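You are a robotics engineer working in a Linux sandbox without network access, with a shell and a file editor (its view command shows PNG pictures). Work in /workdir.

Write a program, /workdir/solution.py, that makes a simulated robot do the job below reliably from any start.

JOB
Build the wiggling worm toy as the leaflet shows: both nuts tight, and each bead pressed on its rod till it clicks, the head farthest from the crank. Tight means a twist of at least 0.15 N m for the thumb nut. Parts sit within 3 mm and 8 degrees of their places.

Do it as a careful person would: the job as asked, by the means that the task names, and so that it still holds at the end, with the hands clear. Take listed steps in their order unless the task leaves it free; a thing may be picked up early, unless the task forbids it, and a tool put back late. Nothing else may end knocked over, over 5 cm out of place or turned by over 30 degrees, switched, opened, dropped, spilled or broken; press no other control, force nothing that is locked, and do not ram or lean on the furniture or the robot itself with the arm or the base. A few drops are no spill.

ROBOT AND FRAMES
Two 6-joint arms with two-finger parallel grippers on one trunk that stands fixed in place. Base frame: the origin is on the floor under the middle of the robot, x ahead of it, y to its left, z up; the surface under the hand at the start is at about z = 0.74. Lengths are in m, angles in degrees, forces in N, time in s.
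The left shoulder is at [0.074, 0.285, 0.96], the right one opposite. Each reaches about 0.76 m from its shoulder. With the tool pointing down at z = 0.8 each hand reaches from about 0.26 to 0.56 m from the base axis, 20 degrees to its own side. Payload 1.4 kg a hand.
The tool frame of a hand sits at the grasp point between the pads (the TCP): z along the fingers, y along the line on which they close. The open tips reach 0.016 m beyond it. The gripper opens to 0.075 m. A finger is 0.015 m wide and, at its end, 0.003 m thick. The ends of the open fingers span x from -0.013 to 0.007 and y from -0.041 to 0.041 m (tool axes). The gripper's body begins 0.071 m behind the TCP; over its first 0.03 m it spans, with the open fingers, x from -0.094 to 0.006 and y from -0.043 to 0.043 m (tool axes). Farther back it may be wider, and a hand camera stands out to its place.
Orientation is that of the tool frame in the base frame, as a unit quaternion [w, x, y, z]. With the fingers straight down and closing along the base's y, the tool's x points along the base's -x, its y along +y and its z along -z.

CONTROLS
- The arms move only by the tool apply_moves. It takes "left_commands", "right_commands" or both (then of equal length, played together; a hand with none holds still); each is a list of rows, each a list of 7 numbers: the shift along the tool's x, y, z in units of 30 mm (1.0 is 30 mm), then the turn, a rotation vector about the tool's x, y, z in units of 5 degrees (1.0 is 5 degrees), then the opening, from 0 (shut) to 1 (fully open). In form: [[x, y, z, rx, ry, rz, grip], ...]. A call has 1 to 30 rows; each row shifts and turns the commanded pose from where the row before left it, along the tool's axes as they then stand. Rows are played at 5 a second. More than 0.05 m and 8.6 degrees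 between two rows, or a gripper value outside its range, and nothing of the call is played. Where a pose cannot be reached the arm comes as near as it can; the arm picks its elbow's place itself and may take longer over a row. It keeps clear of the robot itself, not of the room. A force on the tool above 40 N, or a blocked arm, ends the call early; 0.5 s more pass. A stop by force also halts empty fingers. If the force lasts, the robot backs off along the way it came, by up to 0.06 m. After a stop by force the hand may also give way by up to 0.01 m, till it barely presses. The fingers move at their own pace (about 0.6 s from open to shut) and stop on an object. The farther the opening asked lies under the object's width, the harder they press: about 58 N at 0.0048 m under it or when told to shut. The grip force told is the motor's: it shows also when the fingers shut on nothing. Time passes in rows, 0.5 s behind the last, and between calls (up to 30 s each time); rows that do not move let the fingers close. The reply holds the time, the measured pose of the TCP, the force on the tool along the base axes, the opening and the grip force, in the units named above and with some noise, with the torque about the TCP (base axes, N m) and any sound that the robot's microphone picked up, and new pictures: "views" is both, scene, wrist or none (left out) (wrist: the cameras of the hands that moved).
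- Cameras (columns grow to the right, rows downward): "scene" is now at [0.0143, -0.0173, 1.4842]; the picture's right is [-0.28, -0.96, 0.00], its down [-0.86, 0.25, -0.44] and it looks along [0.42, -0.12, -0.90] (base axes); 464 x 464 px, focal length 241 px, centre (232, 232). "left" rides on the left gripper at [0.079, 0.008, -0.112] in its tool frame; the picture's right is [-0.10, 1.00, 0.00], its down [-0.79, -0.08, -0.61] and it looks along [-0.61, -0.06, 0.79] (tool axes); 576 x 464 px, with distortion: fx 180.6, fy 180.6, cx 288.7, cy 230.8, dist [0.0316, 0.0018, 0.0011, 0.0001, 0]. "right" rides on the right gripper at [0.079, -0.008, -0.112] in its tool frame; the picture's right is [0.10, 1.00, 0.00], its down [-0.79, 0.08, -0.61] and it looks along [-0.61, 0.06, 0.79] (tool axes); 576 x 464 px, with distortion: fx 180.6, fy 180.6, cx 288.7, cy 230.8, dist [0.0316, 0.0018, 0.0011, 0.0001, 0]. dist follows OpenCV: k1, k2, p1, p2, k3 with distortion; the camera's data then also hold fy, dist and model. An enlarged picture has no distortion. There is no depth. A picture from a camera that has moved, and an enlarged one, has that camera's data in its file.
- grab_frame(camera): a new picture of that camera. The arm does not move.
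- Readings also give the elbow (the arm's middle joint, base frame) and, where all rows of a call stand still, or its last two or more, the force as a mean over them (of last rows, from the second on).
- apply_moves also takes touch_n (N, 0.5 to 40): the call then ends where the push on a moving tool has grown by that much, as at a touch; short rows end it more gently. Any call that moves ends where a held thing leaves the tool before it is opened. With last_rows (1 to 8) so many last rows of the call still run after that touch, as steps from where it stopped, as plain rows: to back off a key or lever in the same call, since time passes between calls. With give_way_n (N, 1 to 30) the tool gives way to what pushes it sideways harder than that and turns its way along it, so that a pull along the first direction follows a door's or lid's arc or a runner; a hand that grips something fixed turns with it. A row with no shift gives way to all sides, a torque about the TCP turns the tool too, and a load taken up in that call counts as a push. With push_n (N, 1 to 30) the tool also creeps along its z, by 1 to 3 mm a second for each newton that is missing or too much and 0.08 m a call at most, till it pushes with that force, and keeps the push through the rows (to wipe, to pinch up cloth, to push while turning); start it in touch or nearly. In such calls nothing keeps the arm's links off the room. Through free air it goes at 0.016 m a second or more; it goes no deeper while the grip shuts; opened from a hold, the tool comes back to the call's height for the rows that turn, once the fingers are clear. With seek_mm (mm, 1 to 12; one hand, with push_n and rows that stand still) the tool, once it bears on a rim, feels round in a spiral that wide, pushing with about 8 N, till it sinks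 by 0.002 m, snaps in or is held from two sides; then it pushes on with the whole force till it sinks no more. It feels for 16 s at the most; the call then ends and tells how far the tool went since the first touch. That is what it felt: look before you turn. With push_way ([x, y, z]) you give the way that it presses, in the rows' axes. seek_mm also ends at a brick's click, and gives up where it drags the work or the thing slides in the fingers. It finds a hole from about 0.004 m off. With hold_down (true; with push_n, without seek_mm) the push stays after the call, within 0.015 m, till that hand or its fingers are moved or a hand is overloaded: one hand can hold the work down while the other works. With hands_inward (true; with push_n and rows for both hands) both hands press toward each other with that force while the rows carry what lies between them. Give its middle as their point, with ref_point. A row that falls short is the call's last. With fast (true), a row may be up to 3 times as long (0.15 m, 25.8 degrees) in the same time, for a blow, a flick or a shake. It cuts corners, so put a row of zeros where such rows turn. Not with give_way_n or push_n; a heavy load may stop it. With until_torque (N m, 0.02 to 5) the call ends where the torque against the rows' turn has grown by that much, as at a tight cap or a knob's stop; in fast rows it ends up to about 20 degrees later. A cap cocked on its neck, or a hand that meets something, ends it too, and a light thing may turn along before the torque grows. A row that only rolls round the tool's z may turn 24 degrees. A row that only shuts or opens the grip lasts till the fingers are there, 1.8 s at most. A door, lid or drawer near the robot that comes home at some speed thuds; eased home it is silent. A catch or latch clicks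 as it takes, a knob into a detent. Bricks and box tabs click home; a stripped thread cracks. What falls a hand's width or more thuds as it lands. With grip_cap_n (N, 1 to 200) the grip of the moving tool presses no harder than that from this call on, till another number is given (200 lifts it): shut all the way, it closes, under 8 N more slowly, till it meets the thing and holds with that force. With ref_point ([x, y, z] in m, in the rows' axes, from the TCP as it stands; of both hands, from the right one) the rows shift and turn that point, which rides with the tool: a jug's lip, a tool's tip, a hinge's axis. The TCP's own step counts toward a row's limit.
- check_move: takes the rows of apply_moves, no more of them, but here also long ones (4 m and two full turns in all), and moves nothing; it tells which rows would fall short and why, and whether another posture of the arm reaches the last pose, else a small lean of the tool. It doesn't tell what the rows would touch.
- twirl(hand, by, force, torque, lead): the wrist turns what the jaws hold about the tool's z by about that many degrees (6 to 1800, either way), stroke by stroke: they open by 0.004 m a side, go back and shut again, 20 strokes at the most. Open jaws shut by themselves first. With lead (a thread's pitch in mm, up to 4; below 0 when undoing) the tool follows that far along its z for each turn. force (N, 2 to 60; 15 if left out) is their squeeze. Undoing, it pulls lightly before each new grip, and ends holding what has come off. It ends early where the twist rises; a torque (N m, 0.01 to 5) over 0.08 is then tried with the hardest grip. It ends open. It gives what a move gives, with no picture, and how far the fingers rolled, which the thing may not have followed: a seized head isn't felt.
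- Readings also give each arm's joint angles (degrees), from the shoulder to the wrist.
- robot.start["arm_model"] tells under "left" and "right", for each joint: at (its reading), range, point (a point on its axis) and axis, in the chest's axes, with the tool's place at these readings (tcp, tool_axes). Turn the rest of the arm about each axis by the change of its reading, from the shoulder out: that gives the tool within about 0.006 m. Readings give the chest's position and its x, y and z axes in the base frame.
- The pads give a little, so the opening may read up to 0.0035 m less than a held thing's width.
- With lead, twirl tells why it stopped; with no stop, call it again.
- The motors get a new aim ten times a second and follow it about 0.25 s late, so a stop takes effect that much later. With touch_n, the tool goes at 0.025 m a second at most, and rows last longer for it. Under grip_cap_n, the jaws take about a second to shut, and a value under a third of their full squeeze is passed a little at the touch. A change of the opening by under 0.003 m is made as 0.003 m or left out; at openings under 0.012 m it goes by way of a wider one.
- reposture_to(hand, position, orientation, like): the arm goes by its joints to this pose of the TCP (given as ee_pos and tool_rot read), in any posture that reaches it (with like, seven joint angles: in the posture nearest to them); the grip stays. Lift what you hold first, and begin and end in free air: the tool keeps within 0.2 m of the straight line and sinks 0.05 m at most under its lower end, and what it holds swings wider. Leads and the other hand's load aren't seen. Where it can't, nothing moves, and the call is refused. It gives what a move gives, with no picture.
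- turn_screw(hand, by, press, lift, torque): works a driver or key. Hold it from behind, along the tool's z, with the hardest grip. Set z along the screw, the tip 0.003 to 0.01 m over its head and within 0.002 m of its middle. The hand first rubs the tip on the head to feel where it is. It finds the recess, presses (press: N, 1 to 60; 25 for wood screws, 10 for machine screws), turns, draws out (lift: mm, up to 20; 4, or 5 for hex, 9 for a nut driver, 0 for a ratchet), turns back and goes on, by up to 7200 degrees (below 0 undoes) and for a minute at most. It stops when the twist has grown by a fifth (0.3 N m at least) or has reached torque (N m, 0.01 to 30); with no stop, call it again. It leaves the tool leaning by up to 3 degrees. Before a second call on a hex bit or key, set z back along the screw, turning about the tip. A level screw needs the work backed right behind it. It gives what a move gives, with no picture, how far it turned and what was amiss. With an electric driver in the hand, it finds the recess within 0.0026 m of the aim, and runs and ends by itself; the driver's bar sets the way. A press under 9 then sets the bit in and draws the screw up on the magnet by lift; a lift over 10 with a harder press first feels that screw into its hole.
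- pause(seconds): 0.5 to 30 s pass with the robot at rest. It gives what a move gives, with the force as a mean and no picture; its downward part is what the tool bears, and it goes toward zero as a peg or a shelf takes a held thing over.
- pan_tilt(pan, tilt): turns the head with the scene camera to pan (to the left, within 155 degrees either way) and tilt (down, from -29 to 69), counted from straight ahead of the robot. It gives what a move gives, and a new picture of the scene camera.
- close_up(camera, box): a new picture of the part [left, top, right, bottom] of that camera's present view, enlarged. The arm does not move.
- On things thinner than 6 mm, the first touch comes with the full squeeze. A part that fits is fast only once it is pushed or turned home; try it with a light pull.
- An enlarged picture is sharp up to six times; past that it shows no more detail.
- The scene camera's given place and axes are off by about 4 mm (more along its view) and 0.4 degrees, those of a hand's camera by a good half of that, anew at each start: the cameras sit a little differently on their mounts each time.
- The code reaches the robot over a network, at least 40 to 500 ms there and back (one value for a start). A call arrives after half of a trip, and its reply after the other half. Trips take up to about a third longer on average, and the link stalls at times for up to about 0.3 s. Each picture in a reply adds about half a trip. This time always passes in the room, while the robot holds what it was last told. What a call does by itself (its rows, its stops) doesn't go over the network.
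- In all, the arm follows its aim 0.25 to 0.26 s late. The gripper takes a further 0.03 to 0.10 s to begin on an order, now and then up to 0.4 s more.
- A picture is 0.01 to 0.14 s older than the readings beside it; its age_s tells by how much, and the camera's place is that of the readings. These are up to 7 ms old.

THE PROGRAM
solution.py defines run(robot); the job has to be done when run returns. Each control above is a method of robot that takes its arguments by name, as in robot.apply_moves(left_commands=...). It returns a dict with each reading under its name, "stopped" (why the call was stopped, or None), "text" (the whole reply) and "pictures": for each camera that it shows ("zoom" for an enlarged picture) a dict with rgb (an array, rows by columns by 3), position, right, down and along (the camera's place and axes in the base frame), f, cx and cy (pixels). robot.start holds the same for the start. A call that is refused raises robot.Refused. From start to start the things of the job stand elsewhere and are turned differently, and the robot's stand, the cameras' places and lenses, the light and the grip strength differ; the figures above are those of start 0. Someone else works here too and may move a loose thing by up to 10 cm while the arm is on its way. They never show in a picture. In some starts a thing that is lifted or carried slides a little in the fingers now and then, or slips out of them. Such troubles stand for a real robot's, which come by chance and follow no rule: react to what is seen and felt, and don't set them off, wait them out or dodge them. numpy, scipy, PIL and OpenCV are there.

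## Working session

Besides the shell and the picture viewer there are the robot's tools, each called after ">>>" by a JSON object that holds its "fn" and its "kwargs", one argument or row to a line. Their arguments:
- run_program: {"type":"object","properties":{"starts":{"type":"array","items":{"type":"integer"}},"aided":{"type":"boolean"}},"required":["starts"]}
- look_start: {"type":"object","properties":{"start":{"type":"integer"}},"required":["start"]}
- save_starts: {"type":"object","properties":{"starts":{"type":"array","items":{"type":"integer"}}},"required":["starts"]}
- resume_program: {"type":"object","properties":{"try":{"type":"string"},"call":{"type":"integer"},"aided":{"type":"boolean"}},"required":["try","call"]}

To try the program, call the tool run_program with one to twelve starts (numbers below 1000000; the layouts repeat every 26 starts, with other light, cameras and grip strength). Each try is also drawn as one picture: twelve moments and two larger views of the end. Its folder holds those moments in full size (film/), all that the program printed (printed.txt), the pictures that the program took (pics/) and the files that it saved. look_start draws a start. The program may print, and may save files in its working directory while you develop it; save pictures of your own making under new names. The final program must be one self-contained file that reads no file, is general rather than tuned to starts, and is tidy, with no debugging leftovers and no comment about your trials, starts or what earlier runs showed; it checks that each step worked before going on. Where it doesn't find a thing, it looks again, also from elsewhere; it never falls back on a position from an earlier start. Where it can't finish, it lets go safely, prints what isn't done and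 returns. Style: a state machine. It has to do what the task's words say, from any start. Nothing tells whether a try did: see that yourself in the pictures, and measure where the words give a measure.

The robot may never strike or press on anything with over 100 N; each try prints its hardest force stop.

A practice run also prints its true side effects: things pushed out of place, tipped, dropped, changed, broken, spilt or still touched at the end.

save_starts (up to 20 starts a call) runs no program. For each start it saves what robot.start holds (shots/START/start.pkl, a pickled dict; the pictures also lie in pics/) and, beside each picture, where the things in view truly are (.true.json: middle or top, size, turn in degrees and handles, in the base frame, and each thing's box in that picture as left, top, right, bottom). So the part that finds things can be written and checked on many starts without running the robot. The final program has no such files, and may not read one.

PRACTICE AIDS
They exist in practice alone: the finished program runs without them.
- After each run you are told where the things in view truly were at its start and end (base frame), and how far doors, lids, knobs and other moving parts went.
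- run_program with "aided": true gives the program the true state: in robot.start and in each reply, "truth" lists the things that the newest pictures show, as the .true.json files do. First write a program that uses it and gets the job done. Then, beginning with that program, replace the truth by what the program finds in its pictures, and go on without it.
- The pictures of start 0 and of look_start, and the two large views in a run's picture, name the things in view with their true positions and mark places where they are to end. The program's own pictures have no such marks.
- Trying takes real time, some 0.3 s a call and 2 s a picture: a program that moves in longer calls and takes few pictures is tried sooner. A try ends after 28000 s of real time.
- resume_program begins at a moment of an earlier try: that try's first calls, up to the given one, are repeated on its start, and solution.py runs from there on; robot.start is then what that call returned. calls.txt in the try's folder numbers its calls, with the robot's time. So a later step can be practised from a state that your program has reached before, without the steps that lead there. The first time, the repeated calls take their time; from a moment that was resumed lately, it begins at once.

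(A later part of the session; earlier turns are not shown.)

```bash
cd /workdir; cat src/plan.py
```

```text
# ---------------------------------------------------------------- choosing a grip
Grips = collections.namedtuple("Grips", "tools in_hand width costs")
Plan = collections.namedtuple("Plan", "arm tool in_hand width goal is_home cost")
ROUND = [turn(EZ, a) for a in range(0, 360, 15)]
LIFT = 0.032
STRADDLE, CRADLE = 0.02, mm(0.75, 0, 25.8)  # opening of fingertips that press on a bead, and its middle in the tool's axes
STAND_OFF = {"card": 0.012, "bar": 0.012, "nut": 0.012, "rod": 0.012, **{kind: 0.022 for kind in BEADS}}


def holds(part):
    """Where a part may be pinched, in its own axes: thickness, and a list of (point, closing line, cost)."""
    up = part.pose.R[2]
    if part.kind == "card":
        return 0.003, [(vec(0, k * TOOTH, 0.026), s * EX, 0.4 * abs(k)) for k in range(-3, 4) for s in (1, -1)]
    if part.kind == "bar":
        way = EX if abs(up[2]) > abs(up[0]) else EZ
        return 2 * BAR_HALF @ way, [(0.015 * k * EY, s * way, 0.5 * abs(k)) for k in range(-2, 3) for s in (1, -1)]
    if part.kind == "nut":
        return 0.025, [(0 * EZ, R[:, 0], 0.0) for R in ROUND[1::2]]
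    if part.kind == "rod" and abs(up[2]) > 0.9:
        return 2 * ROD_R, [(0.025 * np.sign(up[2]) * EZ, R[:, 0], 0.0) for R in ROUND]
    if part.kind == "rod":
        return 2 * ROD_R, [(z * EZ, s * unit(np.cross(up, EZ)), 0.0) for z in mm(20, -20) for s in (1, -1)]
    ways = [(part.pose.R.T @ R @ turn(EY, lean)[:, 0], abs(lean) / 15) for R in ROUND for lean in (0, 10, -10, 20, -20)]
    return 2 * BEAD_R, [(0 * EZ, way, cost + abs(way[2])) for way, cost in ways if abs(way[2]) < 0.65]


def grips(bench, part):
    """All poses of a hand that take a part; the fingertips stay just off the mat."""
    width, places = holds(part)
    pitches = np.arange(-32, 70, 6)
    pitched = stacked(Pose(turn(EY, -pitch)) @ Pose(None, -PAD) for pitch in pitches)
    leans = {"card": range(-20, 21, 2), "bar": (0, 6, -6)}.get(part.kind, (0,))
    slant = angle(part.pose.R[:, 0], EZ) - 90 if part.kind == "card" else 0
    level, gripped, costs = [], [], []
    for (point, way, cost), lean in itertools.product(places, leans):
        pose = part.pose @ Pose().turned(turn(EY, lean - slant), mm(0, 0, 5))
        y = pose.R @ way
        if abs(y[2]) < 0.6:
            z = unit(y[2] * y - EZ)
            level.append(Pose(np.c_[np.cross(y, z), y, z], pose @ point))
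            gripped.append(pose)
            costs.append(cost + abs(lean) / 5 + max(abs(lean) - CARD_PLAY, 0) / 2)
    i, k = np.indices((len(level), len(pitches))).reshape(2, -1)
    tools = stacked(level)[i] @ pitched[k]
    tips = tools @ [(x, s * (width / 2 + 0.005), z) for x, _, z in FINGER_FACE for s in (1, -1)]
    rise = np.max(bench.floor_under(tips, -0.003) - tips[..., 2] + 0.0015, 1, initial=0)
    tools, keep = tools.shifted(np.outer(rise, EZ)), rise < 0.0065
    costs = np.array(costs)[i] + ((pitches[k] - 22) / 35) ** 2
    for R in part.bad_grips:
        costs += 2 * np.exp(-4 * np.sum((tools.R - R) ** 2, (1, 2)))
    return Grips(tools[keep], (tools.inv() @ stacked(gripped)[i])[keep], width, costs[keep])


def easiest(arm, room, tools, costs, width, rise, to_beat=np.inf):
    """Cost and index of the easiest of many poses of a hand, each of which has a cost of its own."""
    bounds, best = costs + (arm.strain(tools) + arm.strain(backed(tools, rise))) / 2, (to_beat, None)
    order = np.argsort(bounds)
    for first in range(0, len(order), 300):
        some = order[first:first + 300]
        if bounds[some[0]] >= best[0]:
            break
        totals = costs[some] + arm.effort(room, tools[some], width, rise)
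        if totals.min() < best[0]:
            best = totals.min(), some[np.argmin(totals)]
    return best


def best_way_home(arm, room, bench, part, place, options, to_beat=np.inf):
    """The easiest pair of a grip and a pose in which a part is right at its place, or None."""
    home, entry = bench.home(part.kind, place)
    spins = ROUND[:1] if part.kind in ("card", "bar") else ROUND
    if part.kind in ("nut", "rod", "bar") and part.pose.R[2, 2] < 0.6:
        spins = spins + [R @ DOWN for R in spins]
    goals = home @ stacked(map(Pose, spins))
    i, k = np.nonzero(np.isfinite(options.costs[:, None] + np.zeros(len(spins))))
    tools = goals[k] @ options.in_hand.inv()[i]
    costs = options.costs[i] + (tools.R[:, 2, 1] / 0.25) ** 2 + 10 * np.maximum(tools.R[:, 2, 2] + 0.45, 0)
    cost, n = easiest(arm, room, tools, costs, options.width + 0.003, entry + STAND_OFF[part.kind], to_beat)
    if n is None:
        return None
    return Plan(arm, options.tools[i[n]], options.in_hand[i[n]], options.width, goals[k[n]], True, cost)


def arm_grips(arm, room, bench, part, options):
    """The grips with what they cost an arm, which has to get to them and to see the part before it takes it."""
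    costs = options.costs + arm.effort(room, options.tools, options.width + 0.012, LIFT)
    live = np.isfinite(costs)
    eyes = backed(options.tools[live], LIFT) @ arm.mount.p
    costs[live] += 4 * bench.hidden_share(part.pose @ BULK[part.kind][0], eyes, part)
    return options._replace(costs=costs)


def best_plan(arms, bench, part, place, *gone):
    """The easiest way to take a part and bring it to its place, or None."""
    room, options, best = bench.room(part, *gone), grips(bench, part), None
    for arm in arms:
        to_beat = best.cost if best else np.inf
        taking = arm_grips(arm, room, bench, part, options)
        best = best_way_home(arm, room, bench, part, place, taking, to_beat) or best
    return best


def pinch(point, yaw, pitch, pad=PAD):
    """Pose of a hand whose pads are at a point."""
    return Pose(tool_axes(yaw, pitch), point) @ Pose(None, -pad)


class Stroke(collections.namedtuple("Stroke", "arm pitch low high")):
    """The yaws between which an arm can turn something about the vertical."""

    def pose(self, point, yaw):
        return pinch(point, yaw, self.pitch)

    def sweep(self, point, start, end, **options):
        yaws = np.linspace(start, end, int(abs(end - start) / 8.1) + 2)[1:]
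        return self.arm.follow(self.arm.angles(self.pose(point, yaws)), **options)


def best_stroke(arms, room, point, width, span):
    """How to turn something at a point about the vertical, by a span (degrees) at a time if there is room."""
    yaws, best = np.arange(-270, 271, 10), (np.inf, None)
    for arm, pitch in itertools.product(arms, range(4, 65, 6)):
        efforts = arm.effort(room, pinch(point, yaws, pitch), width, LIFT)
        for n in range(2, int(span / 10) + 3):
            worst = np.lib.stride_tricks.sliding_window_view(efforts, n + 1).max(1)
            cost, i = worst.min() + ((pitch - 22) / 35) ** 2 + max(span - 10 * n, 0) / 15, np.argmin(worst)
            if cost < best[0]:
                best = cost, Stroke(arm, pitch, yaws[i], yaws[i + n])
    return best[1]


def best_pose(arms, room, tools, costs, width, rise):
    """The arm and the pose, out of many with their costs, that is easiest to get to; or two Nones."""
    best = (np.inf, None, None)
    for arm in arms:
        swings = np.linalg.norm(tools.R - arm.tool.R, axis=(1, 2))
        way = 3 * np.linalg.norm(tools.p - arm.tool.p, axis=1) + 0.4 * swings
        cost, n = easiest(arm, room, tools, costs + way, width, rise, best[0])
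        best = best if n is None else (cost, arm, tools[n])
    return best[1:]


def all_round(point, best_pitch, pad=PAD):
    """Poses of a hand from all sides of a point, and costs for their being steeper or flatter than is best."""
    yaws, pitches = combinations(range(0, 360, 15), range(-14, 65, 6))
    return pinch(point, yaws, pitches, pad), ((pitches - best_pitch) / 25) ** 2


def presses(point):
    """Poses of a hand whose fingertips' ends lie level on a bead at a point, like two rails, and their costs."""
    yaws, pitches, leans = combinations(range(0, 360, 15), (-3, 0, 3, 6), range(-32, 33, 4))
    return Pose(tool_axes(yaws, pitches, leans), point) @ Pose(None, -CRADLE), (pitches / 4) ** 2 + (leans / 18) ** 2


def free_spots(bench, part):
    """Free spots of the mat for a round part's middle."""
    spots = bench.site @ stacked(Pose(None, mm(x, y, 0)) for x in range(-155, 86, 60) for y in range(-290, 161, 50))
    berth = np.vstack([np.c_[ring(0.012 * EZ, EZ, r, 12)[:, :3], [0.01] * 12] for r in (0.012, 0.032)])
    free = bench.room(part).clearance(moved_balls(spots, berth)) > 0.001
    return spots.p[free] + (NUT_HALF if part.kind == "nut" else BEAD_FLAT) * EZ


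def nearest_rest(arm, bench, R):
    """The easiest pose in which to lay a held round part on a free spot, tilted as R is; or None."""
    goals = stacked(Pose(spin @ R, point) for point in free_spots(bench, arm.held) for spin in ROUND)
    tool = best_pose([arm], bench.room(arm.held), goals @ arm.in_hand.inv(), 0.0, arm.width + 0.012, LIFT)[1]
    return tool and tool @ arm.in_hand


def best_rest(arms, bench, part, place):
    """The easiest way to move a round part to a spot from where it is handy for its place, or None.
    A bead that can't be stood up in one go is left on its side, where the hand has room to tip it further."""
    room, options, best = bench.room(part), grips(bench, part), None
    points, tipped = free_spots(bench, part), angle(part.pose.R[:, 2], EZ)
    plans = [best_plan(arms, bench, Part(part.kind, Pose(None, point)), place, part) for point in points]
    points, onward = np.repeat(points, len(ROUND), 0), np.repeat([plan.cost if plan else 10 for plan in plans], len(ROUND))
    stable = vec(*(tilt for tilt in BEAD_RESTS if tilt <= max(tipped - 20, 0)))

    def at_spots(pitch):
        R = np.resize(ROUND, (len(points), 3, 3)) @ tool_axes(0, pitch)
        return Pose(R, np.maximum(points, (-9, -9, MAT_Z + 0.011))) @ Pose(None, -PAD)

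    for arm in arms:
        taking, costs, width = arm_grips(arm, room, bench, part, options).costs, onward, options.width + 0.012
        if tipped > 100:
            costs = np.minimum(sum(arm.effort(room, at_spots(pitch), width, LIFT) for pitch in (-26, 44)), 10)
        for pitch in range(-32, 57, 4):
            cost, n = easiest(arm, room, at_spots(pitch), costs, width, LIFT)
            if n is None:
                continue
            R = at_spots(pitch).R[n] @ options.in_hand.R
            tilts = np.degrees(np.arccos(np.clip(R[:, 2, 2:], -1, 1)))
            totals = cost + taking + np.min(((tilts - stable) / 7) ** 2 + stable / 8, 1)
            i = np.argmin(totals)
            if totals[i] < (best.cost if best else np.inf):
                goal = Pose(R[i], points[n] + 0.001 * (tilts[i] > 5) * EZ)
                best = Plan(arm, options.tools[i], options.in_hand[i], options.width, goal, False, totals[i])
    return best
```

```bash
cd /workdir; cat src/arm.py
```

```text
# ---------------------------------------------------------------- an arm
JAWS = 0.075
PAD = mm(0, 0, 9.5)  # middle of the fingertips' pads in the tool's axes
# A finger's edges and the balls that fill it, with y counted from its pad; then the balls of the rest of the hand.
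FINGER_BACK = np.array([(6.5, 2.73, 15), (6.5, 7.39, -11), (6.5, 16.23, -32)]) / 1000
FINGER_FACE = np.array([(6.5, 0, 16), (-5, 0.07, 16), (-13, -0.18, 6.6), (-30, 0.87, -11.5)]) / 1000
FINGER_BALLS = np.array([(4.7, 1.3, 14.2, 1.9), (-3.5, 1.3, 14.2, 1.9), (4, 1.8, 7, 2.6), (-3, 1.8, 7, 2.6),
                         (-10, 1.8, 6, 2.6), (3, 2.7, -2, 3.5), (-7, 2.7, -2, 3.5), (-18, 2.7, -3, 3.5),
                         (2, 3.5, -12, 5), (-11, 3.5, -12, 5), (-26, 3.5, -13, 5), (0, 6, -25, 8), (-18, 6, -25, 8),
                         (-38, 5, -24, 8), (-3, 9, -43, 12), (-26, 9, -43, 12), (-52, 6, -37, 12), (-76, 4, -45, 13),
                         (-8, 6, -63, 15), (-42, 6, -63, 15), (-76, 4, -63, 15)]) / 1000
HAND_BALLS = np.array([(x, y, -90, 27) for x in (-16, -44, -72) for y in (-21, 21)]
                      + [(-44, 0, -125, 38), (-44, 0, -166, 42), (25, 0, -125, 16), (55, 0, -125, 16),
                         (86, -8, -121, 24), (86, 8, -121, 24)]) / 1000


def finger_outline(width):
    rows = [edge(a, b, n) for line, counts in ((FINGER_BACK, (12, 12)), (FINGER_FACE, (5, 6, 12)))
            for a, b, n in zip(line, line[1:], counts)] + [edge(mm(6.5, 0.5, 16), mm(6.5, 2.1, 16), 4)]
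    rows = np.vstack(rows) + np.r_[width / 2 * EY, 0, 0, 0]
    return np.vstack([rows, rows * (1, -1, 1, 1, -1, 1)])


def hand_balls(width):
    finger = FINGER_BALLS + (0, width / 2, 0, 0)
    return np.vstack([finger, finger * (1, -1, 1, 1), HAND_BALLS])


def backed(tool, height):
    """A hand's pose drawn upward along the faces of its pads."""
    way = EZ - tool.R[..., 2:, 1] * tool.R[..., 1]
    return tool.shifted(height * way / (np.linalg.norm(way, axis=-1, keepdims=True) + 1e-9))


def eased(n):
    return 0.5 - 0.5 * np.cos(np.pi * np.arange(1, n + 1) / n)


class Slipped(Exception):
    """The held part has left the fingers."""


class Hindered(Exception):
    """A step can't go on as planned."""


class Arm:
    """An arm, moved by where its hand truly is. The motors' readings are off by joint offsets, by sag under
    the arm's weight and by play; a Kalman filter learns these from what the hand's camera sees of the mat."""
    LAG = vec(0.15, 0.27, 0.19, 0.16, 0.18, 0.2)  # degrees by which friction makes each joint trail its aim
    PLAY = vec(0.12, 0.1, 0.1, 0.15, 0.15, 0.2)
    PRIOR = np.r_[PLAY, [3.0] * 6, 0.2, 0.2, 1.0, 1.0, 0.008, 0.008, 0.002]
    STIFFNESS = vec(80, 80, 80, 10, 10, 10)
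    MASSES = vec(1.47, 0.98, 0.47, 0.4, 0.6)

    def __init__(self, robot, side):
        self.robot, self.side = robot, side
        self.chain, self.camera = Chain(side), Camera(robot, side)
        self.errors, self.doubt = np.zeros(len(self.PRIOR)), np.diag(self.PRIOR ** 2)
        self.read(robot.start)
        self.aim, self.lag, self.strive, self.opening = self.chain.pose(self.q), np.zeros(6), np.zeros(6), JAWS
        self.told_mount = self.mount = self.aim.inv() @ self.camera.first.told
        self.mat, self.fixes, self.fixed_at, self.fingers_seen = None, 0, self.q, 0.0
        self.held, self.in_hand, self.sounds = None, None, ""
        self.rest = Pose(tool_axes(-15 * self.chain.sign, 20), (0.28, -0.36 * self.chain.sign, 1.10))

    # ---- where the hand is
    def read(self, reply):
        w, x, y, z = reply[self.side + "_tool_rot"]
        self.q = self.chain.solve(Pose(Rotation.from_quat([x, y, z, w]).as_matrix(), reply[self.side + "_ee_pos"]))[0]
        self.force = vec(*reply.get(self.side + "_mean force", reply[self.side + "_wrist_force"]))
        self.moment = vec(*reply[self.side + "_moment"])
        self.width = reply[self.side + "_gripper_width"]
        self.reply = reply

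    def error_terms(self, q):
        """How the filter's angle errors add to the joint angles in a posture."""
        points, axes, tool = self.chain.joints(q)
        middles = np.concatenate([(points[..., 1:5, :] + points[..., 2:, :]) / 2, tool @ [mm(-44, 0, -90)]], -2)
        moment = self.MASSES @ ((middles[..., None, :, :] - points[..., None, :]) * np.triu(np.ones((6, 6)))[:, 1:, None])
        torque = 9.81 * (axes[..., 1] * moment[..., 0] - axes[..., 0] * moment[..., 1])
        each = np.broadcast_to(np.eye(6), torque.shape + (6,))
        return np.concatenate([each, each, (each * torque[..., None])[..., 1:5]], -1)

    def true_pose(self, q):
        return self.chain.pose(q + self.error_terms(q) @ self.errors[:-3]).shifted(self.errors[-3:])

    def angles(self, T):
        """The readings at which the hand truly has a pose."""
        q = true = self.chain.solve(T.shifted(-self.errors[-3:]))[0]
        for _ in range(2):
            q = true - self.error_terms(q) @ self.errors[:-3]
        return q

    def shift_base(self, shift):
        self.errors[6] += self.chain.sign * heading(shift)
        self.errors[-3:] = shift @ (self.chain.base + self.errors[-3:]) - self.chain.base

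    @property
    def tool(self):
        return self.true_pose(self.q)

    @property
    def load(self):
        """Pose of the held part."""
        return self.tool @ self.in_hand

    @property
    def is_calibrated(self):
        return self.fixes >= 3 and self.fingers_seen > 0.45

    @property
    def has_lost_load(self):
        return bool(self.held) and self.width < 0.45 * THICKNESS[self.held.kind]

    @property
    def heard_snap(self):
        return "snap" in self.sounds or "click" in self.sounds

    def picture(self, way, focal):
        view = self.camera.view(way, focal)
        self.q = self.chain.solve(view.told @ self.told_mount.inv())[0]
        view.pose = self.mount
        finger = np.vstack([FINGER_BACK, FINGER_FACE, mm(6.5, 0, -60), mm(6.5, 22, -60), mm(-70, 0, -40)])
        for piece in ((0, 1, 3, 4, 5), (1, 2, 5, 6, 7, 8, 9)):
            for s in (1, -1):
                view.block((finger[list(piece)] + self.width / 2 * EY) * (1, s, 1))
        view.pose = self.tool @ self.mount
        return view

    def zoom(self, point, size):
        """An enlarged picture that shows about size (m) round a point."""
        way = (self.tool @ self.mount).inv() @ point
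        return self.picture(way, self.camera.first.h * max(way[2], 0.05) / size)

    def look(self):
        """A wide picture, with which the hand's pose is corrected if it shows enough of the mat."""
        view = self.picture(vec(0, -0.52, 1), 320)
        fade = np.r_[[0.7 * np.exp(-norm(self.q - self.fixed_at) / 20)] * 6, np.ones(len(self.PRIOR) - 6)]
        self.errors, self.fixed_at = self.errors * fade, self.q
        self.doubt = self.doubt * np.outer(fade, fade) + np.diag((1 - fade ** 2) * self.PRIOR ** 2)
        guess = self.tool @ self.mount
        found = fit_grid([view], self.mat, guess, *((0.02, 8.0) if self.fixes < 3 else (0.008, 3.0)))
        view.located = found is not None and (self.fixes < 3 or guess.gap(found[0])[0] < 0.015)
        if view.located:
            pose, info = found
            points, axes, _ = self.chain.joints(self.q)
            J = np.radians(np.vstack([np.cross(axes, guess.p - points).T, axes.T]))
            H = np.c_[J @ self.error_terms(self.q), np.eye(6, 3)]
            noise = 1.5 * np.linalg.inv(info) + np.diag([0.00008 ** 2] * 3 + [0.0003 ** 2] * 3)
            gain = self.doubt @ H.T @ np.linalg.inv(H @ self.doubt @ H.T + noise)
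            before = self.tool  # DEV
            self.errors = self.errors + gain @ np.r_[pose.p - guess.p, rotvec(pose.R @ guess.R.T)]
            guess = self.tool @ self.mount
            if self.fixes < 3:
                self.errors = self.errors + gain @ np.r_[pose.p - guess.p, rotvec(pose.R @ guess.R.T)]
            self.doubt = self.doubt - gain @ H @ self.doubt
            self.fixes += 1
            log("   look", self.side, (self.tool.p - before.p) * 1e3, np.degrees(rotvec(self.tool.R @ before.R.T)), vec(*fit_grid.last))  # DEV
        else:  # DEV
            log("   look", self.side, "no grid", found and guess.gap(found[0]))  # DEV
        view.pose = self.tool @ self.mount
        return view

    def find_fingers(self):
        """Corrects the camera's place on the hand by where it sees the fingertips."""
        views = []
        for width in (0.022, 0.06):
            self.grip(width)
            views.append(self.picture(vec(0, 0.07, 1), 650))
            views[-1].pose, views[-1].width = self.told_mount, self.width

        def shape(x, view):
            rows = finger_outline(view.width) + np.r_[x, 0, 0, 0]
            return rows, np.ones(len(rows), bool)

        def dark(view):
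            on = [(0.0065, s * (view.width / 2 + 0.006), z) for s in (-1, 1) for z in mm(-20, -25, -30)]
            return (view.val < 1.35 * np.median(view.sample(view.project(on), view.val)) + 0.03) & (view.sat < 0.33)

        fit = max((Fit(views, shape, y * EY, [0.01] * 3, mm(4, 3, 2, 1, 0.5, 0.3), dark) for y in mm(-4, 0, 4)),
                  key=lambda f: f.share)
        log("fingers", self.side, fit.x * 1e3, fit.share)  # DEV
        if fit.share > max(self.fingers_seen, 0.45):
            self.mount, self.fingers_seen = self.told_mount.shifted(-fit.x), fit.share

    # ---- what the arm can do
    def strain(self, T):
        """How awkward poses are for the arm: 0 at best, infinite where they are out of reach."""
        q, spare = self.chain.solve(T.shifted(-self.errors[-3:]))
        q = q - self.errors[6:12]
        margin = np.minimum(q - self.chain.LOW, self.chain.HIGH - q).min(-1)
        cost = 4 / np.maximum(margin, 2) + ((q[..., 4] - 90) / 70) ** 2 + (q[..., 5] / 130) ** 2
        aloft = np.min((T @ HAND_BALLS[:, :3])[..., 2] - HAND_BALLS[:, 3], -1) > TABLE_Z
        return np.where((spare > 0.002) & (margin > 2) & aloft, cost + 0.003 / np.maximum(spare, 0.002), np.inf)

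    def clearance(self, room, T, width, load=np.empty((0, 4))):
        """Least gaps between the room and the arm at poses, with balls that it carries (tool axes).
        The robot keeps off its own trunk by where it reads the hand to be."""
        q, hand = self.angles(T), hand_balls(width)
        arm = np.concatenate([moved_balls(T, np.vstack([hand, load])), self.chain.forearm(self.chain.solve(T)[0])], 1)
        return np.minimum(room.clearance(arm), Room().clearance(moved_balls(self.chain.pose(q), hand)))

    def effort(self, room, T, width, rise):
        """How awkward and how cramped it is to come down to poses from a rise above them."""
        cost, gap = (self.strain(T) + self.strain(backed(T, rise))) / 2, np.full(len(T.p), 0.02)
        for h in (0, 0.003, rise / 2, rise):
            live = np.isfinite(cost) & (gap > 0.002)
            if live.any():
                gap[live] = np.minimum(gap[live], self.clearance(room, backed(T[live], h), width) + 0.002 * (h == 0))
        return np.where(gap > 0.002, cost + 0.003 / np.maximum(gap, 0.002) - 0.15, np.inf)

    def bulk(self):
        """Balls that fill the arm as it stands."""
        points = self.chain.joints(self.q)[0]
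        links = np.vstack([np.linspace(a, b, 8) for a, b in zip(points[1:4], points[2:5])])
        return np.vstack([moved_balls(self.tool, hand_balls(self.width)), np.c_[links, np.full(len(links), 0.045)]])

    # ---- moving
    def send(self, aims, **options):
        """Plays one row for each aim. Tells whether all were played."""
        for first in range(0, len(aims), 30):
            rows = []
            for aim in aims[first:first + 30]:
                step, self.aim = self.aim.inv() @ aim, aim
                rows.append([*map(float, step.p / 0.03), *map(float, np.degrees(rotvec(step.R)) / 5),
                             float(np.clip(self.opening / JAWS, 0, 1))])
            self.read(self.robot.apply_moves(**{self.side + "_commands": rows}, **options))
            self.sounds += str(self.reply.get("heard", ""))
            stopped = self.reply["stopped"] or "out of reach" in self.reply["text"]
            if stopped:
                self.aim, self.lag, self.strive = self.chain.pose(self.q), np.zeros(6), np.zeros(6)
            if self.has_lost_load:
                raise Slipped("the part has slipped from the fingers")
            if stopped:
                return False
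        return True

    def follow(self, postures, free=True, wait=1, strive=np.zeros(6), **options):
        """Goes through joint angles, each aimed at so that friction brings the joints to rest on them, and
        by strive beyond. In free air, where the arm comes to rest also tells where the motors' aim is."""
        aims, last, before = [], self.q, self.strive
        for k, q in enumerate(postures):
            self.lag, last = np.clip(self.lag + 1.5 * (q - last), -self.LAG, self.LAG), q
            self.strive = before + (strive - before) * min((k + 1) / min(len(postures), 4), 1)
            start, aim = aims[-1] if aims else self.aim, self.chain.pose(q + self.lag + self.strive)
            n = int(max(vec(*start.gap(aim)) / (0.048, 8.3))) + 1
            aims += [start.towards(aim, (i + 1) / n) for i in range(n)]
        played = self.send(aims + aims[-1:] * wait, **options)
        if played and free:
            seen = self.chain.pose(self.q + self.lag)
            self.aim = self.aim.towards(seen, min(0.45 + self.aim.gap(seen)[0] / 0.008, 1))
        return played

    def move(self, T, speed=0.06, **options):
        """Goes straight to a pose."""
        start = self.tool
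        n = int(max(vec(*start.gap(T)) / (0.2 * speed, 4))) + 1
        return self.follow(self.angles(stacked(start.towards(T, (k + 1) / n) for k in range(n))), **options)

    def settle(self, T, within=0.0009, points=(PAD,), tries=4):
        """Corrects the hand's pose till some points (tool axes) are close to where they belong.
        Tells whether nothing was in the way."""
        before = np.inf
        for k in range(tries + 1):
            miss = np.linalg.norm((self.tool @ points - T @ points) * (1, 1, 0.5), axis=1).max()
            if miss < within or miss > max(0.003, 0.7 * before) or k == tries:
                return miss < 0.003
            before = miss
            self.move(T)

    def push(self, poses, force, point=PAD, wait=2, **options):
        """Goes through poses, aiming beyond them by as much as the soft joints need to bear down with a
        force at a point (tool axes)."""
        postures = [self.angles(T) for T in poses]
        torque = self.chain.jacobian(postures[-1]).T @ np.r_[-force * EZ, np.cross(poses[-1].R @ point, -force * EZ)]
        return self.follow(postures, False, wait, np.degrees(torque / self.STIFFNESS), **options)

    def raised(self, q, height, part=1.0):
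        """A posture with the hand lifted part of the way to a height, and drawn in as far as that needs."""
        low = self.true_pose(q)
        high, inward = low.shifted(part * max(height - low.p[2], 0) * EZ), unit((self.chain.base - low.p) * (1, 1, 0))
        near = stacked(high.shifted(d * inward) for d in np.arange(0, 0.2, 0.005))
        reached = np.isfinite(self.strain(near))
        return self.angles(near[np.argmax(reached)] if reached.any() else low)

    def ways_to(self, T):
        """Chains of postures that lead to a pose, each with the margin that it should keep: first straight or
        raised ones, then those in which the joints take turns."""
        first, last, lower = self.q, self.angles(T), min(self.tool.p[2], T.p[2])
        parts, slants = (0.33, 0.67, 1), ((0, 0), (0.25, 0), (0, 0.25), (0.25, 0.25))
        for margin, height, (up, down) in itertools.product((0.009, 0.003), lower + np.arange(0, 0.3, 0.025), slants):
            yield margin, ([first] + [self.raised(first + up * t * (last - first), height, t) for t in parts]
                           + [self.raised(last + down * t * (first - last), height, t) for t in parts[::-1]] + [last])
        for k, draw in enumerate(np.random.default_rng(0).uniform(0, 1, (300, 9))):
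            middle = self.raised(first + draw[:6] * (last - first) + 30 * draw[6] * vec(0, 1, -1, 0, 0, 0), lower + 0.3 * draw[7])
            above = [self.raised(q, self.true_pose(q).p[2] + 0.06 * draw[8]) for q in (first, last)]
            yield 0.009 - 2e-5 * k, [first, above[0], middle, above[1], last]

    def route(self, room, T):
        """Joint angles along a clear way to a pose, or None."""
        width = self.width if self.held else max(self.width, self.opening)
        load = moved_balls(self.in_hand, self.held.balls()) if self.held else np.empty((0, 4))
        ends = stacked([self.tool, T])
        at_ends = self.clearance(room, ends, width, load) - 0.0015
        for margin, stops in self.ways_to(T):
            dense = np.vstack([np.linspace(a, b, 2 + int(norm(b - a) / 10)) for a, b in zip(stops, stops[1:])])
            poses = list(self.chain.pose(dense))
            rows = np.cumsum([0] + [max(vec(*a.gap(b)) / (0.024, 5.2)) + 1e-6 for a, b in zip(poses, poses[1:])])

            def along(parts):
                return np.array([np.interp(parts * rows[-1], rows, column) for column in dense.T]).T

            way = self.true_pose(along(np.linspace(0, 1, int(3 * rows[-1]) + 3)))
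            need = np.min(at_ends + 0.1 * np.linalg.norm(way.p[:, None] - ends.p, axis=2), 1, initial=margin)
            if np.all(self.clearance(room, way, width, load) > need):
                return along(eased(int(rows[-1]) + 3))
        return None

    def travel(self, room, T):
        """Goes to a pose by a clear way."""
        for _ in range(2):
            way = self.route(room, T)
            if way is None:
                log("   NO ROUTE", self.side, self.tool.p, T.p)  # DEV
                break
            if self.follow(way, wait=2) and self.tool.gap(T)[0] < 0.015:
                return
        raise Hindered(f"the {self.side} arm can't get where it has to")

    def grip(self, width, force=200):
        self.opening = width
        self.send([self.aim] * 2, grip_cap_n=force)


class Head:
    """The scene camera. Its pose is corrected by the mat's grid."""

    def __init__(self, robot, arms):
        self.robot, self.arms, self.camera, self.pose = robot, arms, Camera(robot, "scene"), None

    def turn(self, pan, tilt):
        self.pose = View(self.robot.pan_tilt(pan=float(pan), tilt=float(tilt))["pictures"]["scene"]).told

    def zoom(self, point, size):
        way = self.pose.inv() @ point
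        return self.place(self.camera.view(way, self.camera.first.h * way[2] / size))

    def locate(self, views, mat):
        """Fits the camera to the mat's grid, sharing the mismatch between the two. Gives the mat's pose, or None."""
        found = fit_grid(views, mat, self.pose, 0.01, 0.5)
        if found is None:
            return None
        shift, along = self.pose.p - found[0].p, found[0].R[:, 2]
        shift = (shift - 0.8 * along * shift[2] / along[2]) * (1, 1, 0)
        self.pose = found[0].shifted(shift)
        for view in views:
            self.place(view)
        return mat.shifted(shift)

    def follow_mat(self, view):
        """All places are reckoned from the mat: where a view shows that it has slid, the robot counts as moved."""
        mat = self.arms[0].mat
        found = fit_grid([view], mat, self.pose, 0.008, 1.0)
        if found is None:
            return
        (pose, info), ways = found, np.c_[np.eye(6, 2), np.r_[np.cross(EZ, self.pose.p - mat.p), EZ]]
        seen = np.r_[pose.p - self.pose.p, rotvec(pose.R @ self.pose.R.T)]
        x, y, yaw = np.linalg.solve(ways.T @ info @ ways, ways.T @ info @ seen)
        if 0.0007 < np.hypot(x, y) + 0.15 * abs(yaw) < 0.025:
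            log("   MAT", x * 1e3, y * 1e3, np.degrees(yaw), vec(*fit_grid.last))  # DEV
            shift = Pose().turned(rot(yaw * EZ), mat.p).shifted(vec(x, y, 0))
            view.pose = self.pose = shift @ self.pose
            for arm in self.arms:
                arm.shift_base(shift)

    def place(self, view):
        """Gives a view the camera's pose and marks what the arms hide in it."""
        view.pose = self.pose
        view.blocked[:] = 0
        balls = np.vstack([arm.bulk() for arm in self.arms])
        balls = balls[(self.pose.inv() @ balls[:, :3])[:, 2] > 0.1]
        for (u, v), r in zip(view.project(balls[:, :3]), view.scale(balls[:, :3]) * (balls[:, 3] + 0.003)):
            cv2.circle(view.blocked, (int(u), int(v)), int(r), 1.0, -1)
        return view
```

```bash
cd /workdir; cat src/find.py
```

```text
# ---------------------------------------------------------------- finding things
ROUGH = mm(6, 4, 3, 2, 1.2, 0.7, 0.5)
FINE = mm(2.5, 1.5, 0.8, 0.4)
WIDE = np.r_[ROUGH[:3], FINE]


def blobs(mask, least):
    """Middles (pixels) of a mask's patches of at least so many pixels."""
    _, _, stats, middles = cv2.connectedComponentsWithStats(mask.astype(np.uint8))
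    return middles[1:][stats[1:, cv2.CC_STAT_AREA] >= least]


def mat_region(view):
    """Mask of all that lies within the mat's outline."""
    mask = grow(shrink(view.mat_mask(), 1), 5).astype(np.uint8)
    contours = cv2.findContours(mask, cv2.RETR_EXTERNAL, cv2.CHAIN_APPROX_SIMPLE)[0]
    region = np.zeros_like(mask)
    if contours:
        cv2.fillConvexPoly(region, cv2.convexHull(max(contours, key=cv2.contourArea)), 1)
    return region > 0


def rough_toy(view):
    """The toy's pose from its row of orange cams and its red crank, or None."""
    region = mat_region(view)
    cams = view.on_level(blobs(shrink(COLOURS["cam"](view) & (view.val > 0.35) & region, 1), 20), MAT_Z + 0.046)
    if len(cams) < 8:
        return None
    near = [np.sort(np.linalg.norm(cams - c, axis=1))[1] < 0.04 for c in cams]
    cams = cams[near, :2]
    if len(cams) < 7:
        return None
    middle = vec(*cams.mean(0), MAT_Z)
    along = np.r_[np.linalg.svd(cams - cams.mean(0))[2][0], 0]
    red = view.on_level(blobs(COLOURS["nut"](view) & region, 15), MAT_Z + 0.062)
    if not len(red):
        return None
    along *= min((1, -1), key=lambda s: np.linalg.norm((red - middle + 0.18 * s * along)[:, :2], axis=1).min())
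    return Pose(np.c_[np.cross(along, EZ), along, EZ], middle)


def find_mat(views, near):
    """A crossing of the mat's grid close to a point, with the grid's direction."""
    points, ways = [], []
    for view in views:
        uv, n, _ = grid_points(view)
        points.append(view.on_level(uv, MAT_Z))
        ways.append(view.on_level(uv + n[:, ::-1] * (1, -1), MAT_Z) - points[-1])
    points, ways = np.vstack(points) - near, np.vstack(ways)
    yaw = np.degrees(np.angle(np.exp(4j * np.arctan2(ways[:, 1], ways[:, 0])).sum())) / 4

    def waves(a):
        return np.exp(2j * np.pi * (points @ turn(EZ, a))[:, :2] / GRID).sum(0)

    yaw = max(yaw + np.arange(-3, 3, 0.05), key=lambda a: np.abs(waves(a)).sum())
    return Pose(turn(EZ, yaw), near) @ Pose(None, np.r_[np.angle(waves(yaw)) * GRID / (2 * np.pi), 0])


class Bench:
    """What is known of the work: the toy, the site where it first stood on the mat, and the parts."""

    def __init__(self, site):
        self.site, self.toy, self.phase, self.parts = site, site, 0.0, []
        self.empty_spots = []  # where a part seemed to be, but a close look showed none

    def room(self, *without, margin=0.0):
        boxes = [(self.toy, *box) for box in TOY_BOXES + STUDS]
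        boxes += [(self.site, *box) for box in (RACK, HOLDER, MAT, TABLE)] + [(self.site @ LEAFLET[0], *LEAFLET[1:])]
        return Room(boxes, [part for part in self.parts if part not in without], margin)

    def fitted(self, kind, place):
        return next((part for part in self.parts if (part.kind, part.place) == (kind, place)), None)

    def loose(self, kind):
        return [part for part in self.parts if part.kind == kind and part.place is None]

    def missing(self):
        """The kinds of which fewer parts are known than the toy needs."""
        return list(collections.Counter(kind for kind, _ in STEPS) - collections.Counter(part.kind for part in self.parts))

    def is_ready(self, part):
        """Whether a loose part can go straight to its place. A bead has to stand on its flat, on level ground."""
        level = self.floor_under(part.pose.p, 0.003) == self.floor_under(part.pose.p, -0.008)
        return part.kind not in BEADS or (level and part.pose.R[2, 2] > 0.99 and not part.maybe_tipped)

    def home(self, kind, place):
        """Where a part belongs, and how far above that it first meets what takes it."""
        if kind in BEADS:
            top = self.fitted("rod", place).pose @ (ROD_HALF * EZ)
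            return Pose(self.toy.R, top - BEAD_SEAT * EZ), BEAD_FLAT + BEAD_SEAT
        if kind == "rod":
            x, y, z = cam_middles(self.phase)[place]
            z += np.sqrt(CAM_R ** 2 - max(abs(x) - 0.003, 0) ** 2)
            point, entry = vec(0, y, z + ROD_HALF), BAR_TOP - z
        elif kind == "nut":
            point, entry = vec(0, STUD_Y[place], BAR_TOP + NUT_HALF), STUD_TOP - BAR_TOP
        elif kind == "bar":
            point, entry = (BAR_TOP - BAR_HALF[2]) * EZ, STUD_TOP - POSTS[0][1][2]
        else:
            point, entry = CARD_HOME, SLOTS[0][1][2] - CARD_HOME[2]
        return self.toy @ Pose(None, point), entry

    def is_home(self, part, proud=0.0):
        """Whether a fitted part is at its place, or stands at most so far proud of it. A bead sways with its rod."""
        off = self.home(part.kind, part.place)[0].inv() @ part.pose
        log("   placed", part.kind, part.place, off.p * 1e3, angle(off.R[:, 2], EZ))  # DEV
        aside = 0.008 if part.kind in BEADS else 0.0035
        return norm(off.p[:2]) < aside and -0.0035 < off.p[2] < proud + 0.0035 and angle(off.R[:, 2], EZ) < 8

    def floor_under(self, point, inset=0.0):
        """Height of the mat or the table under a point."""
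        p = (self.site.inv() @ point)[..., :2]
        return np.where(np.all((p > MAT[0][:2] + inset) & (p < MAT[1][:2] - inset), -1), MAT_Z, TABLE_Z)

    def screens(self, parts, toy=None, boxes=TOY_BOXES):
        """The large things that can hide something: pairs of a pose and boxes."""
        return ([(toy or self.toy, boxes), (self.site, [RACK, HOLDER, MAT]), (self.site @ LEAFLET[0], [LEAFLET[1:]]),
                 (Pose(), TRUNK[:1])] + [(part.pose, [SCREENS[part.kind]]) for part in parts if part.kind in SCREENS])

    def hidden_share(self, point, eyes, own=None):
        """What share of a small patch round a point is hidden from each of many eyes."""
        screens = [(pose.inv(), pose.inv() @ eyes, boxes) for pose, boxes in self.screens(set(self.parts) - {own})]
        return np.mean([np.any([behind(places, back @ corner, boxes) for back, places, boxes in screens], 0)
                        for corner in ring(point + 0.004 * EZ, EZ, 0.013, 4)[:, :3]], 0)

    def in_sight(self, view, points, own=None, boxes=TOY_BOXES):
        """Which points neither the kit nor the robot hide in a view. They may belong to a part of their own."""
        others = [part for part in self.parts
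                  if not (own and part.kind == own.kind and (part.kind in SCREENS or part.pose.gap(own.pose)[0] < 0.02))]
        screens = self.screens(others, own.pose if own and own.kind == "frame" else None, boxes)
        seen = view.sample(view.project(points), view.blocked) < 0.5
        for pose, solids in screens:
            back = pose.inv()
            seen &= ~behind(back @ points, back @ view.pose.p, solids)
        for part in others:
            if part.kind in BEADS and (own or part.place is not None):
                seen &= ~behind_ball(points, view.pose.p, part.pose.p, BEAD_R)
        return seen

    def fit(self, views, kind, pose, reaches, shift=0.004, tilt=4.0, axes=np.eye(3), pivot=None):
        """Pose of a part near a guess, which is good to shift (m) and tilt (degrees) along each of the axes."""
        sigma = np.r_[np.broadcast_to(shift, 3), np.radians(np.broadcast_to(tilt, 3)) * (kind not in BEADS), kind in SWELL]
        free = np.eye(7)[:, sigma > 0]

        def at(x):
            return pose.turned(rot(axes @ free[3:6] @ x), pivot).shifted(axes @ free[:3] @ x)

        def shape(x, view):
            now = at(x)
            rows, seen = OUTLINES[kind](now.inv() @ view.pose.p)
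            return placed(now, rows * np.r_[1 + SWELL.get(kind, 0 * EZ) * (free[6] @ x), 1, 1, 1]), seen

        def sight(x, view, points):
            return self.in_sight(view, points, Part(kind, at(x)))

        def colour(view):
            return COLOURS[kind](view) | (kind in BEADS and COLOURS["grey"](view) | (view.val < 0.14))

        fit = Fit(views, shape, np.zeros(free.shape[1]), sigma @ free, reaches, colour if kind in COLOURS else None, sight)
        fit.pose = at(fit.x)
        return fit

    def shows(self, view, part):
        """Whether a view would show most of a part."""
        points = part.pose @ part.balls()[:, :3] + 0.004 * EZ
        return np.mean(self.in_sight(view, points, part) & view.inside(view.project(points), 10)) > 0.5

    def seek(self, views, kind, pose, shift, tilt, axes=np.eye(3), pivot=None):
        """Likely poses of a part that may be off a guess by as much as shift (m) and tilt (degrees)."""
        def at(x):
            return pose.turned(rot(x[:, 3:] @ axes.T), pivot).shifted(x[:, :3] @ axes.T)

        outlines, masks = [], [COLOURS.get(kind, COLOURS["bar"])(view) for view in views]
        for view in views:
            rows, seen = OUTLINES[kind](pose.inv() @ view.pose.p)
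            rows = rows[seen & self.in_sight(view, pose @ rows[:, :3], Part(kind, pose))]
            outlines.append(rows[::1 + len(rows) // 200])
        return at(likeliest(views, outlines, masks, at, np.r_[shift, np.radians(tilt)], max(shift) / 12))

    def move_toy(self, pose):
        shift, self.toy = pose @ self.toy.inv(), pose
        for part in self.parts:
            if part.place is not None:
                part.pose = shift @ part.pose

    def track_toy(self, views):
        """Follows the toy, which is light and slides: by its bar once that is on, else by its frame.
        Tells whether the views show it."""
        bar = self.fitted("bar", 0)
        kind, on_toy = ("bar", self.toy.inv() @ bar.pose) if bar else ("frame", Pose())
        pose = self.toy @ on_toy  # DEV

        def fit_from(toy, reaches):
            return self.fit(views, kind, toy @ on_toy, reaches, mm(4, 4, 0), (0, 0, 1.5))

        fit = fit_from(self.toy, FINE)
        for span in (15, 40, 80):
            if fit.share < (0.56 if span == 15 else 0.45):
                guesses = [self.toy, *self.seek(views, "frame", self.toy, mm(span, span, 0), (0, 0, 0.4 * span))]
                other = max((fit_from(guess, WIDE) for guess in guesses), key=lambda f: f.share)
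                fit = other if other.share > fit.share + 0.05 else fit
        log("   toy", kind, (pose.inv() @ fit.pose).p[:2] * 1e3, np.degrees(rotvec(pose.R.T @ fit.pose.R)[2]), fit.share, fit.count)  # DEV
        dbg("toy", views, fit, toy=self.toy, pose=fit.pose)  # DEV
        if fit.share > 0.4 and fit.count > 40:
            self.move_toy(fit.pose @ on_toy.inv())
            return True
        return False

    def track_cams(self, views):
        """Follows the camshaft, which turns under a hard push on a rod, and what rides on it."""
        def shape(x, view):
            eye = self.toy.inv() @ view.pose.p
            rows = np.vstack([flanks(c - CAM_HALF * EY, c + CAM_HALF * EY, CAM_R, eye, 6) for c in cam_middles(x[0])])
            return placed(self.toy, rows), np.ones(len(rows), bool)

        def sight(_, view, points):
            return self.in_sight(view, points, boxes=FRAME_BOXES)

        fit = max((Fit(views, shape, [self.phase + d], [20], FINE, COLOURS["cam"], sight) for d in range(0, 360, 40)),
                  key=lambda f: f.count * f.share)
        log("   cams", wrap(fit.x[0]), fit.share, fit.count, fit.error)  # DEV
        if fit.share > 0.55 and fit.count > 15:
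            before = [self.home("rod", i)[0].p for i in range(8)]
            self.phase = wrap(fit.x[0])
            for part in self.parts:
                if part.place is not None and part.kind in BEADS + ("rod",):
                    part.pose = part.pose.shifted(self.home("rod", part.place)[0].p - before[part.place])
        return fit  # DEV

    def round_spots(self, view, kind, near=None, radius=0.0):
        """Places where something round of the kind's size and colour seems to lie, best first."""
        size, height = (NUT_R, NUT_HALF) if kind == "nut" else (BEAD_R, BEAD_FLAT)
        x, y = np.meshgrid(np.arange(-0.23, 0.32, 0.003), np.arange(-0.56, 0.45, 0.003))
        X = self.site @ np.c_[x.ravel(), y.ravel(), np.zeros(x.size)]
        if near is not None:
            X = X[np.linalg.norm((X - near)[:, :2], axis=1) < radius]
        X[:, 2] = self.floor_under(X, -0.006) + height
        mask = COLOURS[kind](view).astype(np.float32)
        X = X[view.inside(view.project(X), 5) & (view.scale(X) * size > 7)]
        X = X[view.sample(view.project(X), cv2.blur(mask, (15, 15))) > 0.4]
        X = X[self.in_sight(view, X + 0.004 * EZ)]
        u = np.cross(X - view.pose.p, view.pose.R[:, 1])
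        v = np.cross(X - view.pose.p, u)
        u, v = (size * a / np.linalg.norm(a, axis=1, keepdims=True) for a in (u, v))
        a = np.arange(16)[:, None] * np.pi / 8
        uv = view.project(X)
        spokes = (view.project(X + u) - uv)[:, None] * np.cos(a) + (view.project(X + v) - uv)[:, None] * np.sin(a)
        core, inner, outer = (uv[:, None] + k * spokes for k in (0.45, 0.78, 1.22))
        fill = (view.sample(core, mask).mean(1) + view.sample(inner, mask).mean(1)) / 2
        step = np.linalg.norm(np.sqrt(view.sample(inner) + 4) - np.sqrt(view.sample(outer) + 4), axis=2)
        rim = np.minimum(step / 1.6, 1).mean(1)
        spots = []
        for i in np.argsort(-(fill + rim - 0.5 * view.sample(outer, mask).mean(1))):
            if fill[i] > 0.68 and rim[i] > 0.7 and all(norm(X[i] - s) > 0.018 for s in spots):
                spots.append(X[i])
        return spots[:10]

    def resting_tilts(self, point, reach, tilt):
        """Ways for a flat part to lie at a point: level, or leaning over an edge of the mat."""
        p = self.site.inv() @ point
        ways = [np.eye(3)]
        for out, gap in ((-EX, p[0] - MAT[0][0]), (-EY, p[1] - MAT[0][1]), (EY, MAT[1][1] - p[1])):
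            if abs(gap) < reach:
                ways.append(turn(np.cross(EZ, self.site.R @ out), tilt))
        return ways

    def find_round(self, views, kind, near=None, radius=0.0):
        """Fits of the loose nuts, or beads of a kind, that the views show."""
        found = []
        for view in views:
            for spot in self.round_spots(view, kind, near, radius):
                if any(norm(spot - f.pose.p) < 0.02 for f in found):
                    continue
                guesses = [Pose(None, spot)]
                if kind == "nut":
                    edgewise = view.on_level(view.project(spot), MAT_Z + 0.0035)
                    guesses += [Pose(R, edgewise) for R in self.resting_tilts(spot, 0.02, 32)[1:]]
                shift = mm(5, 5, 2 if kind == "nut" else 0)
                fit = max((self.fit(views, kind, g, ROUGH[1:], shift, (5, 5, 15)) for g in guesses), key=lambda f: f.share)
                if fit.share > 0.6 and fit.count > 35 and all(norm(fit.pose.p - f.pose.p) > 0.02 for f in found):
                    found.append(fit)
        return found

    def find_bar(self, views):
        """Fits of the loose guide bar, found by its row of holes."""
        holes = []
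        for view in views:
            size = 2 * int(0.008 * view.scale(self.site.p)) + 1
            around = cv2.morphologyEx(view.val, cv2.MORPH_CLOSE, np.ones((size, size), np.uint8))
            brown = (COLOURS["bar"](view) & (view.val > 0.6 * around)).astype(np.float32)
            for X in view.on_level(blobs(view.val < 0.55 * around, size ** 2 / 14), MAT_Z + 2 * BAR_HALF[2]):
                rim = view.project(ring(X, EZ, 0.009, 16)[:, :3])
                if view.inside(rim).all() and view.sample(rim, brown).mean() > 0.9:
                    if all(norm(X - h) > 0.008 for h in holes):
                        holes.append(X)
        pattern, best = np.array(ROD_Y + list(STUD_Y)), (6.5, None)
        for a, b in itertools.combinations(holes, 2):
            for y in pattern if norm(b - a) > 0.11 else ():
                gaps = np.linalg.norm((a + np.outer(pattern - y, unit(b - a)))[:, None] - np.array(holes), axis=2)
                score = tukey(gaps.min(1), 0.008).sum()
                best = max(best, (score, (a - y * unit(b - a), unit(b - a))), key=lambda c: c[0])
        if best[1] is None:
            return []
        top, along = best[1]
        along *= np.sign(along @ self.site.R[:, 1])
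        level = np.c_[np.cross(along, EZ), along, EZ]
        guesses = []
        for R in self.resting_tilts(top, 0.025, 22):
            for drop in (0, 0.004, 0.009):
                p = views[0].on_level(views[0].project(top), top[2] - drop)
                guesses.append(Pose(R @ level, p - BAR_HALF[2] * R[:, 2]))
        fit = max((self.fit(views, "bar", g, ROUGH[2:]) for g in guesses), key=lambda f: f.share)
        return [fit] if fit.share > 0.5 else []

    def find(self, views, kind, near, radius):
        """Fits of the loose parts of a kind that the views show."""
        if kind == "bar":
            return self.find_bar(views)
        if kind == "card":
            start = self.site @ Pose(None, CARD_START)
            guesses = [start, *self.seek(views, kind, start, mm(1, 60, 0), (0, CARD_PLAY, 0))]
            fits = [max((self.fit(views, kind, guess, ROUGH[2:], mm(1, 4, 0.3), (0, 4, 0.5)) for guess in guesses),
                        key=lambda f: f.share)]
        elif kind == "rod":
            fits = [self.fit(views, kind, self.site @ Pose(None, hole + ROD_HALF * EZ), FINE, mm(1, 1, 0), (1, 1, 0))
                    for hole in RACK_HOLES]
        else:
            return self.find_round(views, kind, near, radius)
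        log("   find", kind, vec(*(f.share for f in fits)))  # DEV
        return [fit for fit in fits if fit.share > 0.35]

    def update(self, views, kinds, near=None, radius=0.0):
        """Adds the loose parts that the views show and that aren't known yet."""
        for kind in kinds:
            for fit in self.find(views, kind, near, radius):
                if all(norm(p - fit.pose.p) > 0.015 for p in [part.pose.p for part in self.parts] + self.empty_spots):
                    self.parts.append(Part(kind, fit.pose))

    def confirm(self, views, part):
        """Corrects a part's pose by the views. Tells whether they show it where it was thought to be."""
        loose, pivot, guesses = part.place is None, None, [part.pose]
        shift, tilt = mm(4, 4, 1) if loose else mm(2, 2, 2), (3, 3, 2)
        if part.kind == "nut":
            tilt = (3, 3, 15) if loose else (0, 0, 10)
        elif part.kind in BEADS and loose:
            shift = mm(4, 4, 0)
        elif part.kind == "rod" and part.pose.R[2, 2] > 0.9:
            shift, tilt, pivot = mm(1.5, 1.5, 0.3), (3, 3, 0), part.pose @ mm(0, 0, -30)
            if not loose:
                shift, pivot = mm(0.4, 0.4, 0.3), self.toy @ vec(0, ROD_Y[part.place], BAR_TOP - BAR_HALF[2])
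                guesses = [self.home("rod", part.place)[0].turned(turn(axis, 2), pivot) for axis in (EX, EY, -EX, -EY)]
        fit = max((self.fit(views, part.kind, guess, reaches, shift, tilt, pivot=pivot)
                   for guess in guesses for reaches in (FINE, WIDE)), key=lambda f: f.share)
        log("   seen", part.kind, (fit.pose.p - part.pose.p) * 1e3, np.degrees(rotvec(fit.pose.R @ part.pose.R.T)), fit.share, fit.count, "sw", fit.x[-1])  # DEV
        dbg(("loose_" if loose else "fitted_") + part.kind, views, fit, pose=fit.pose, toy=self.toy)  # DEV
        if fit.share < 0.42:
            return False
        part.pose = fit.pose
        return True
```

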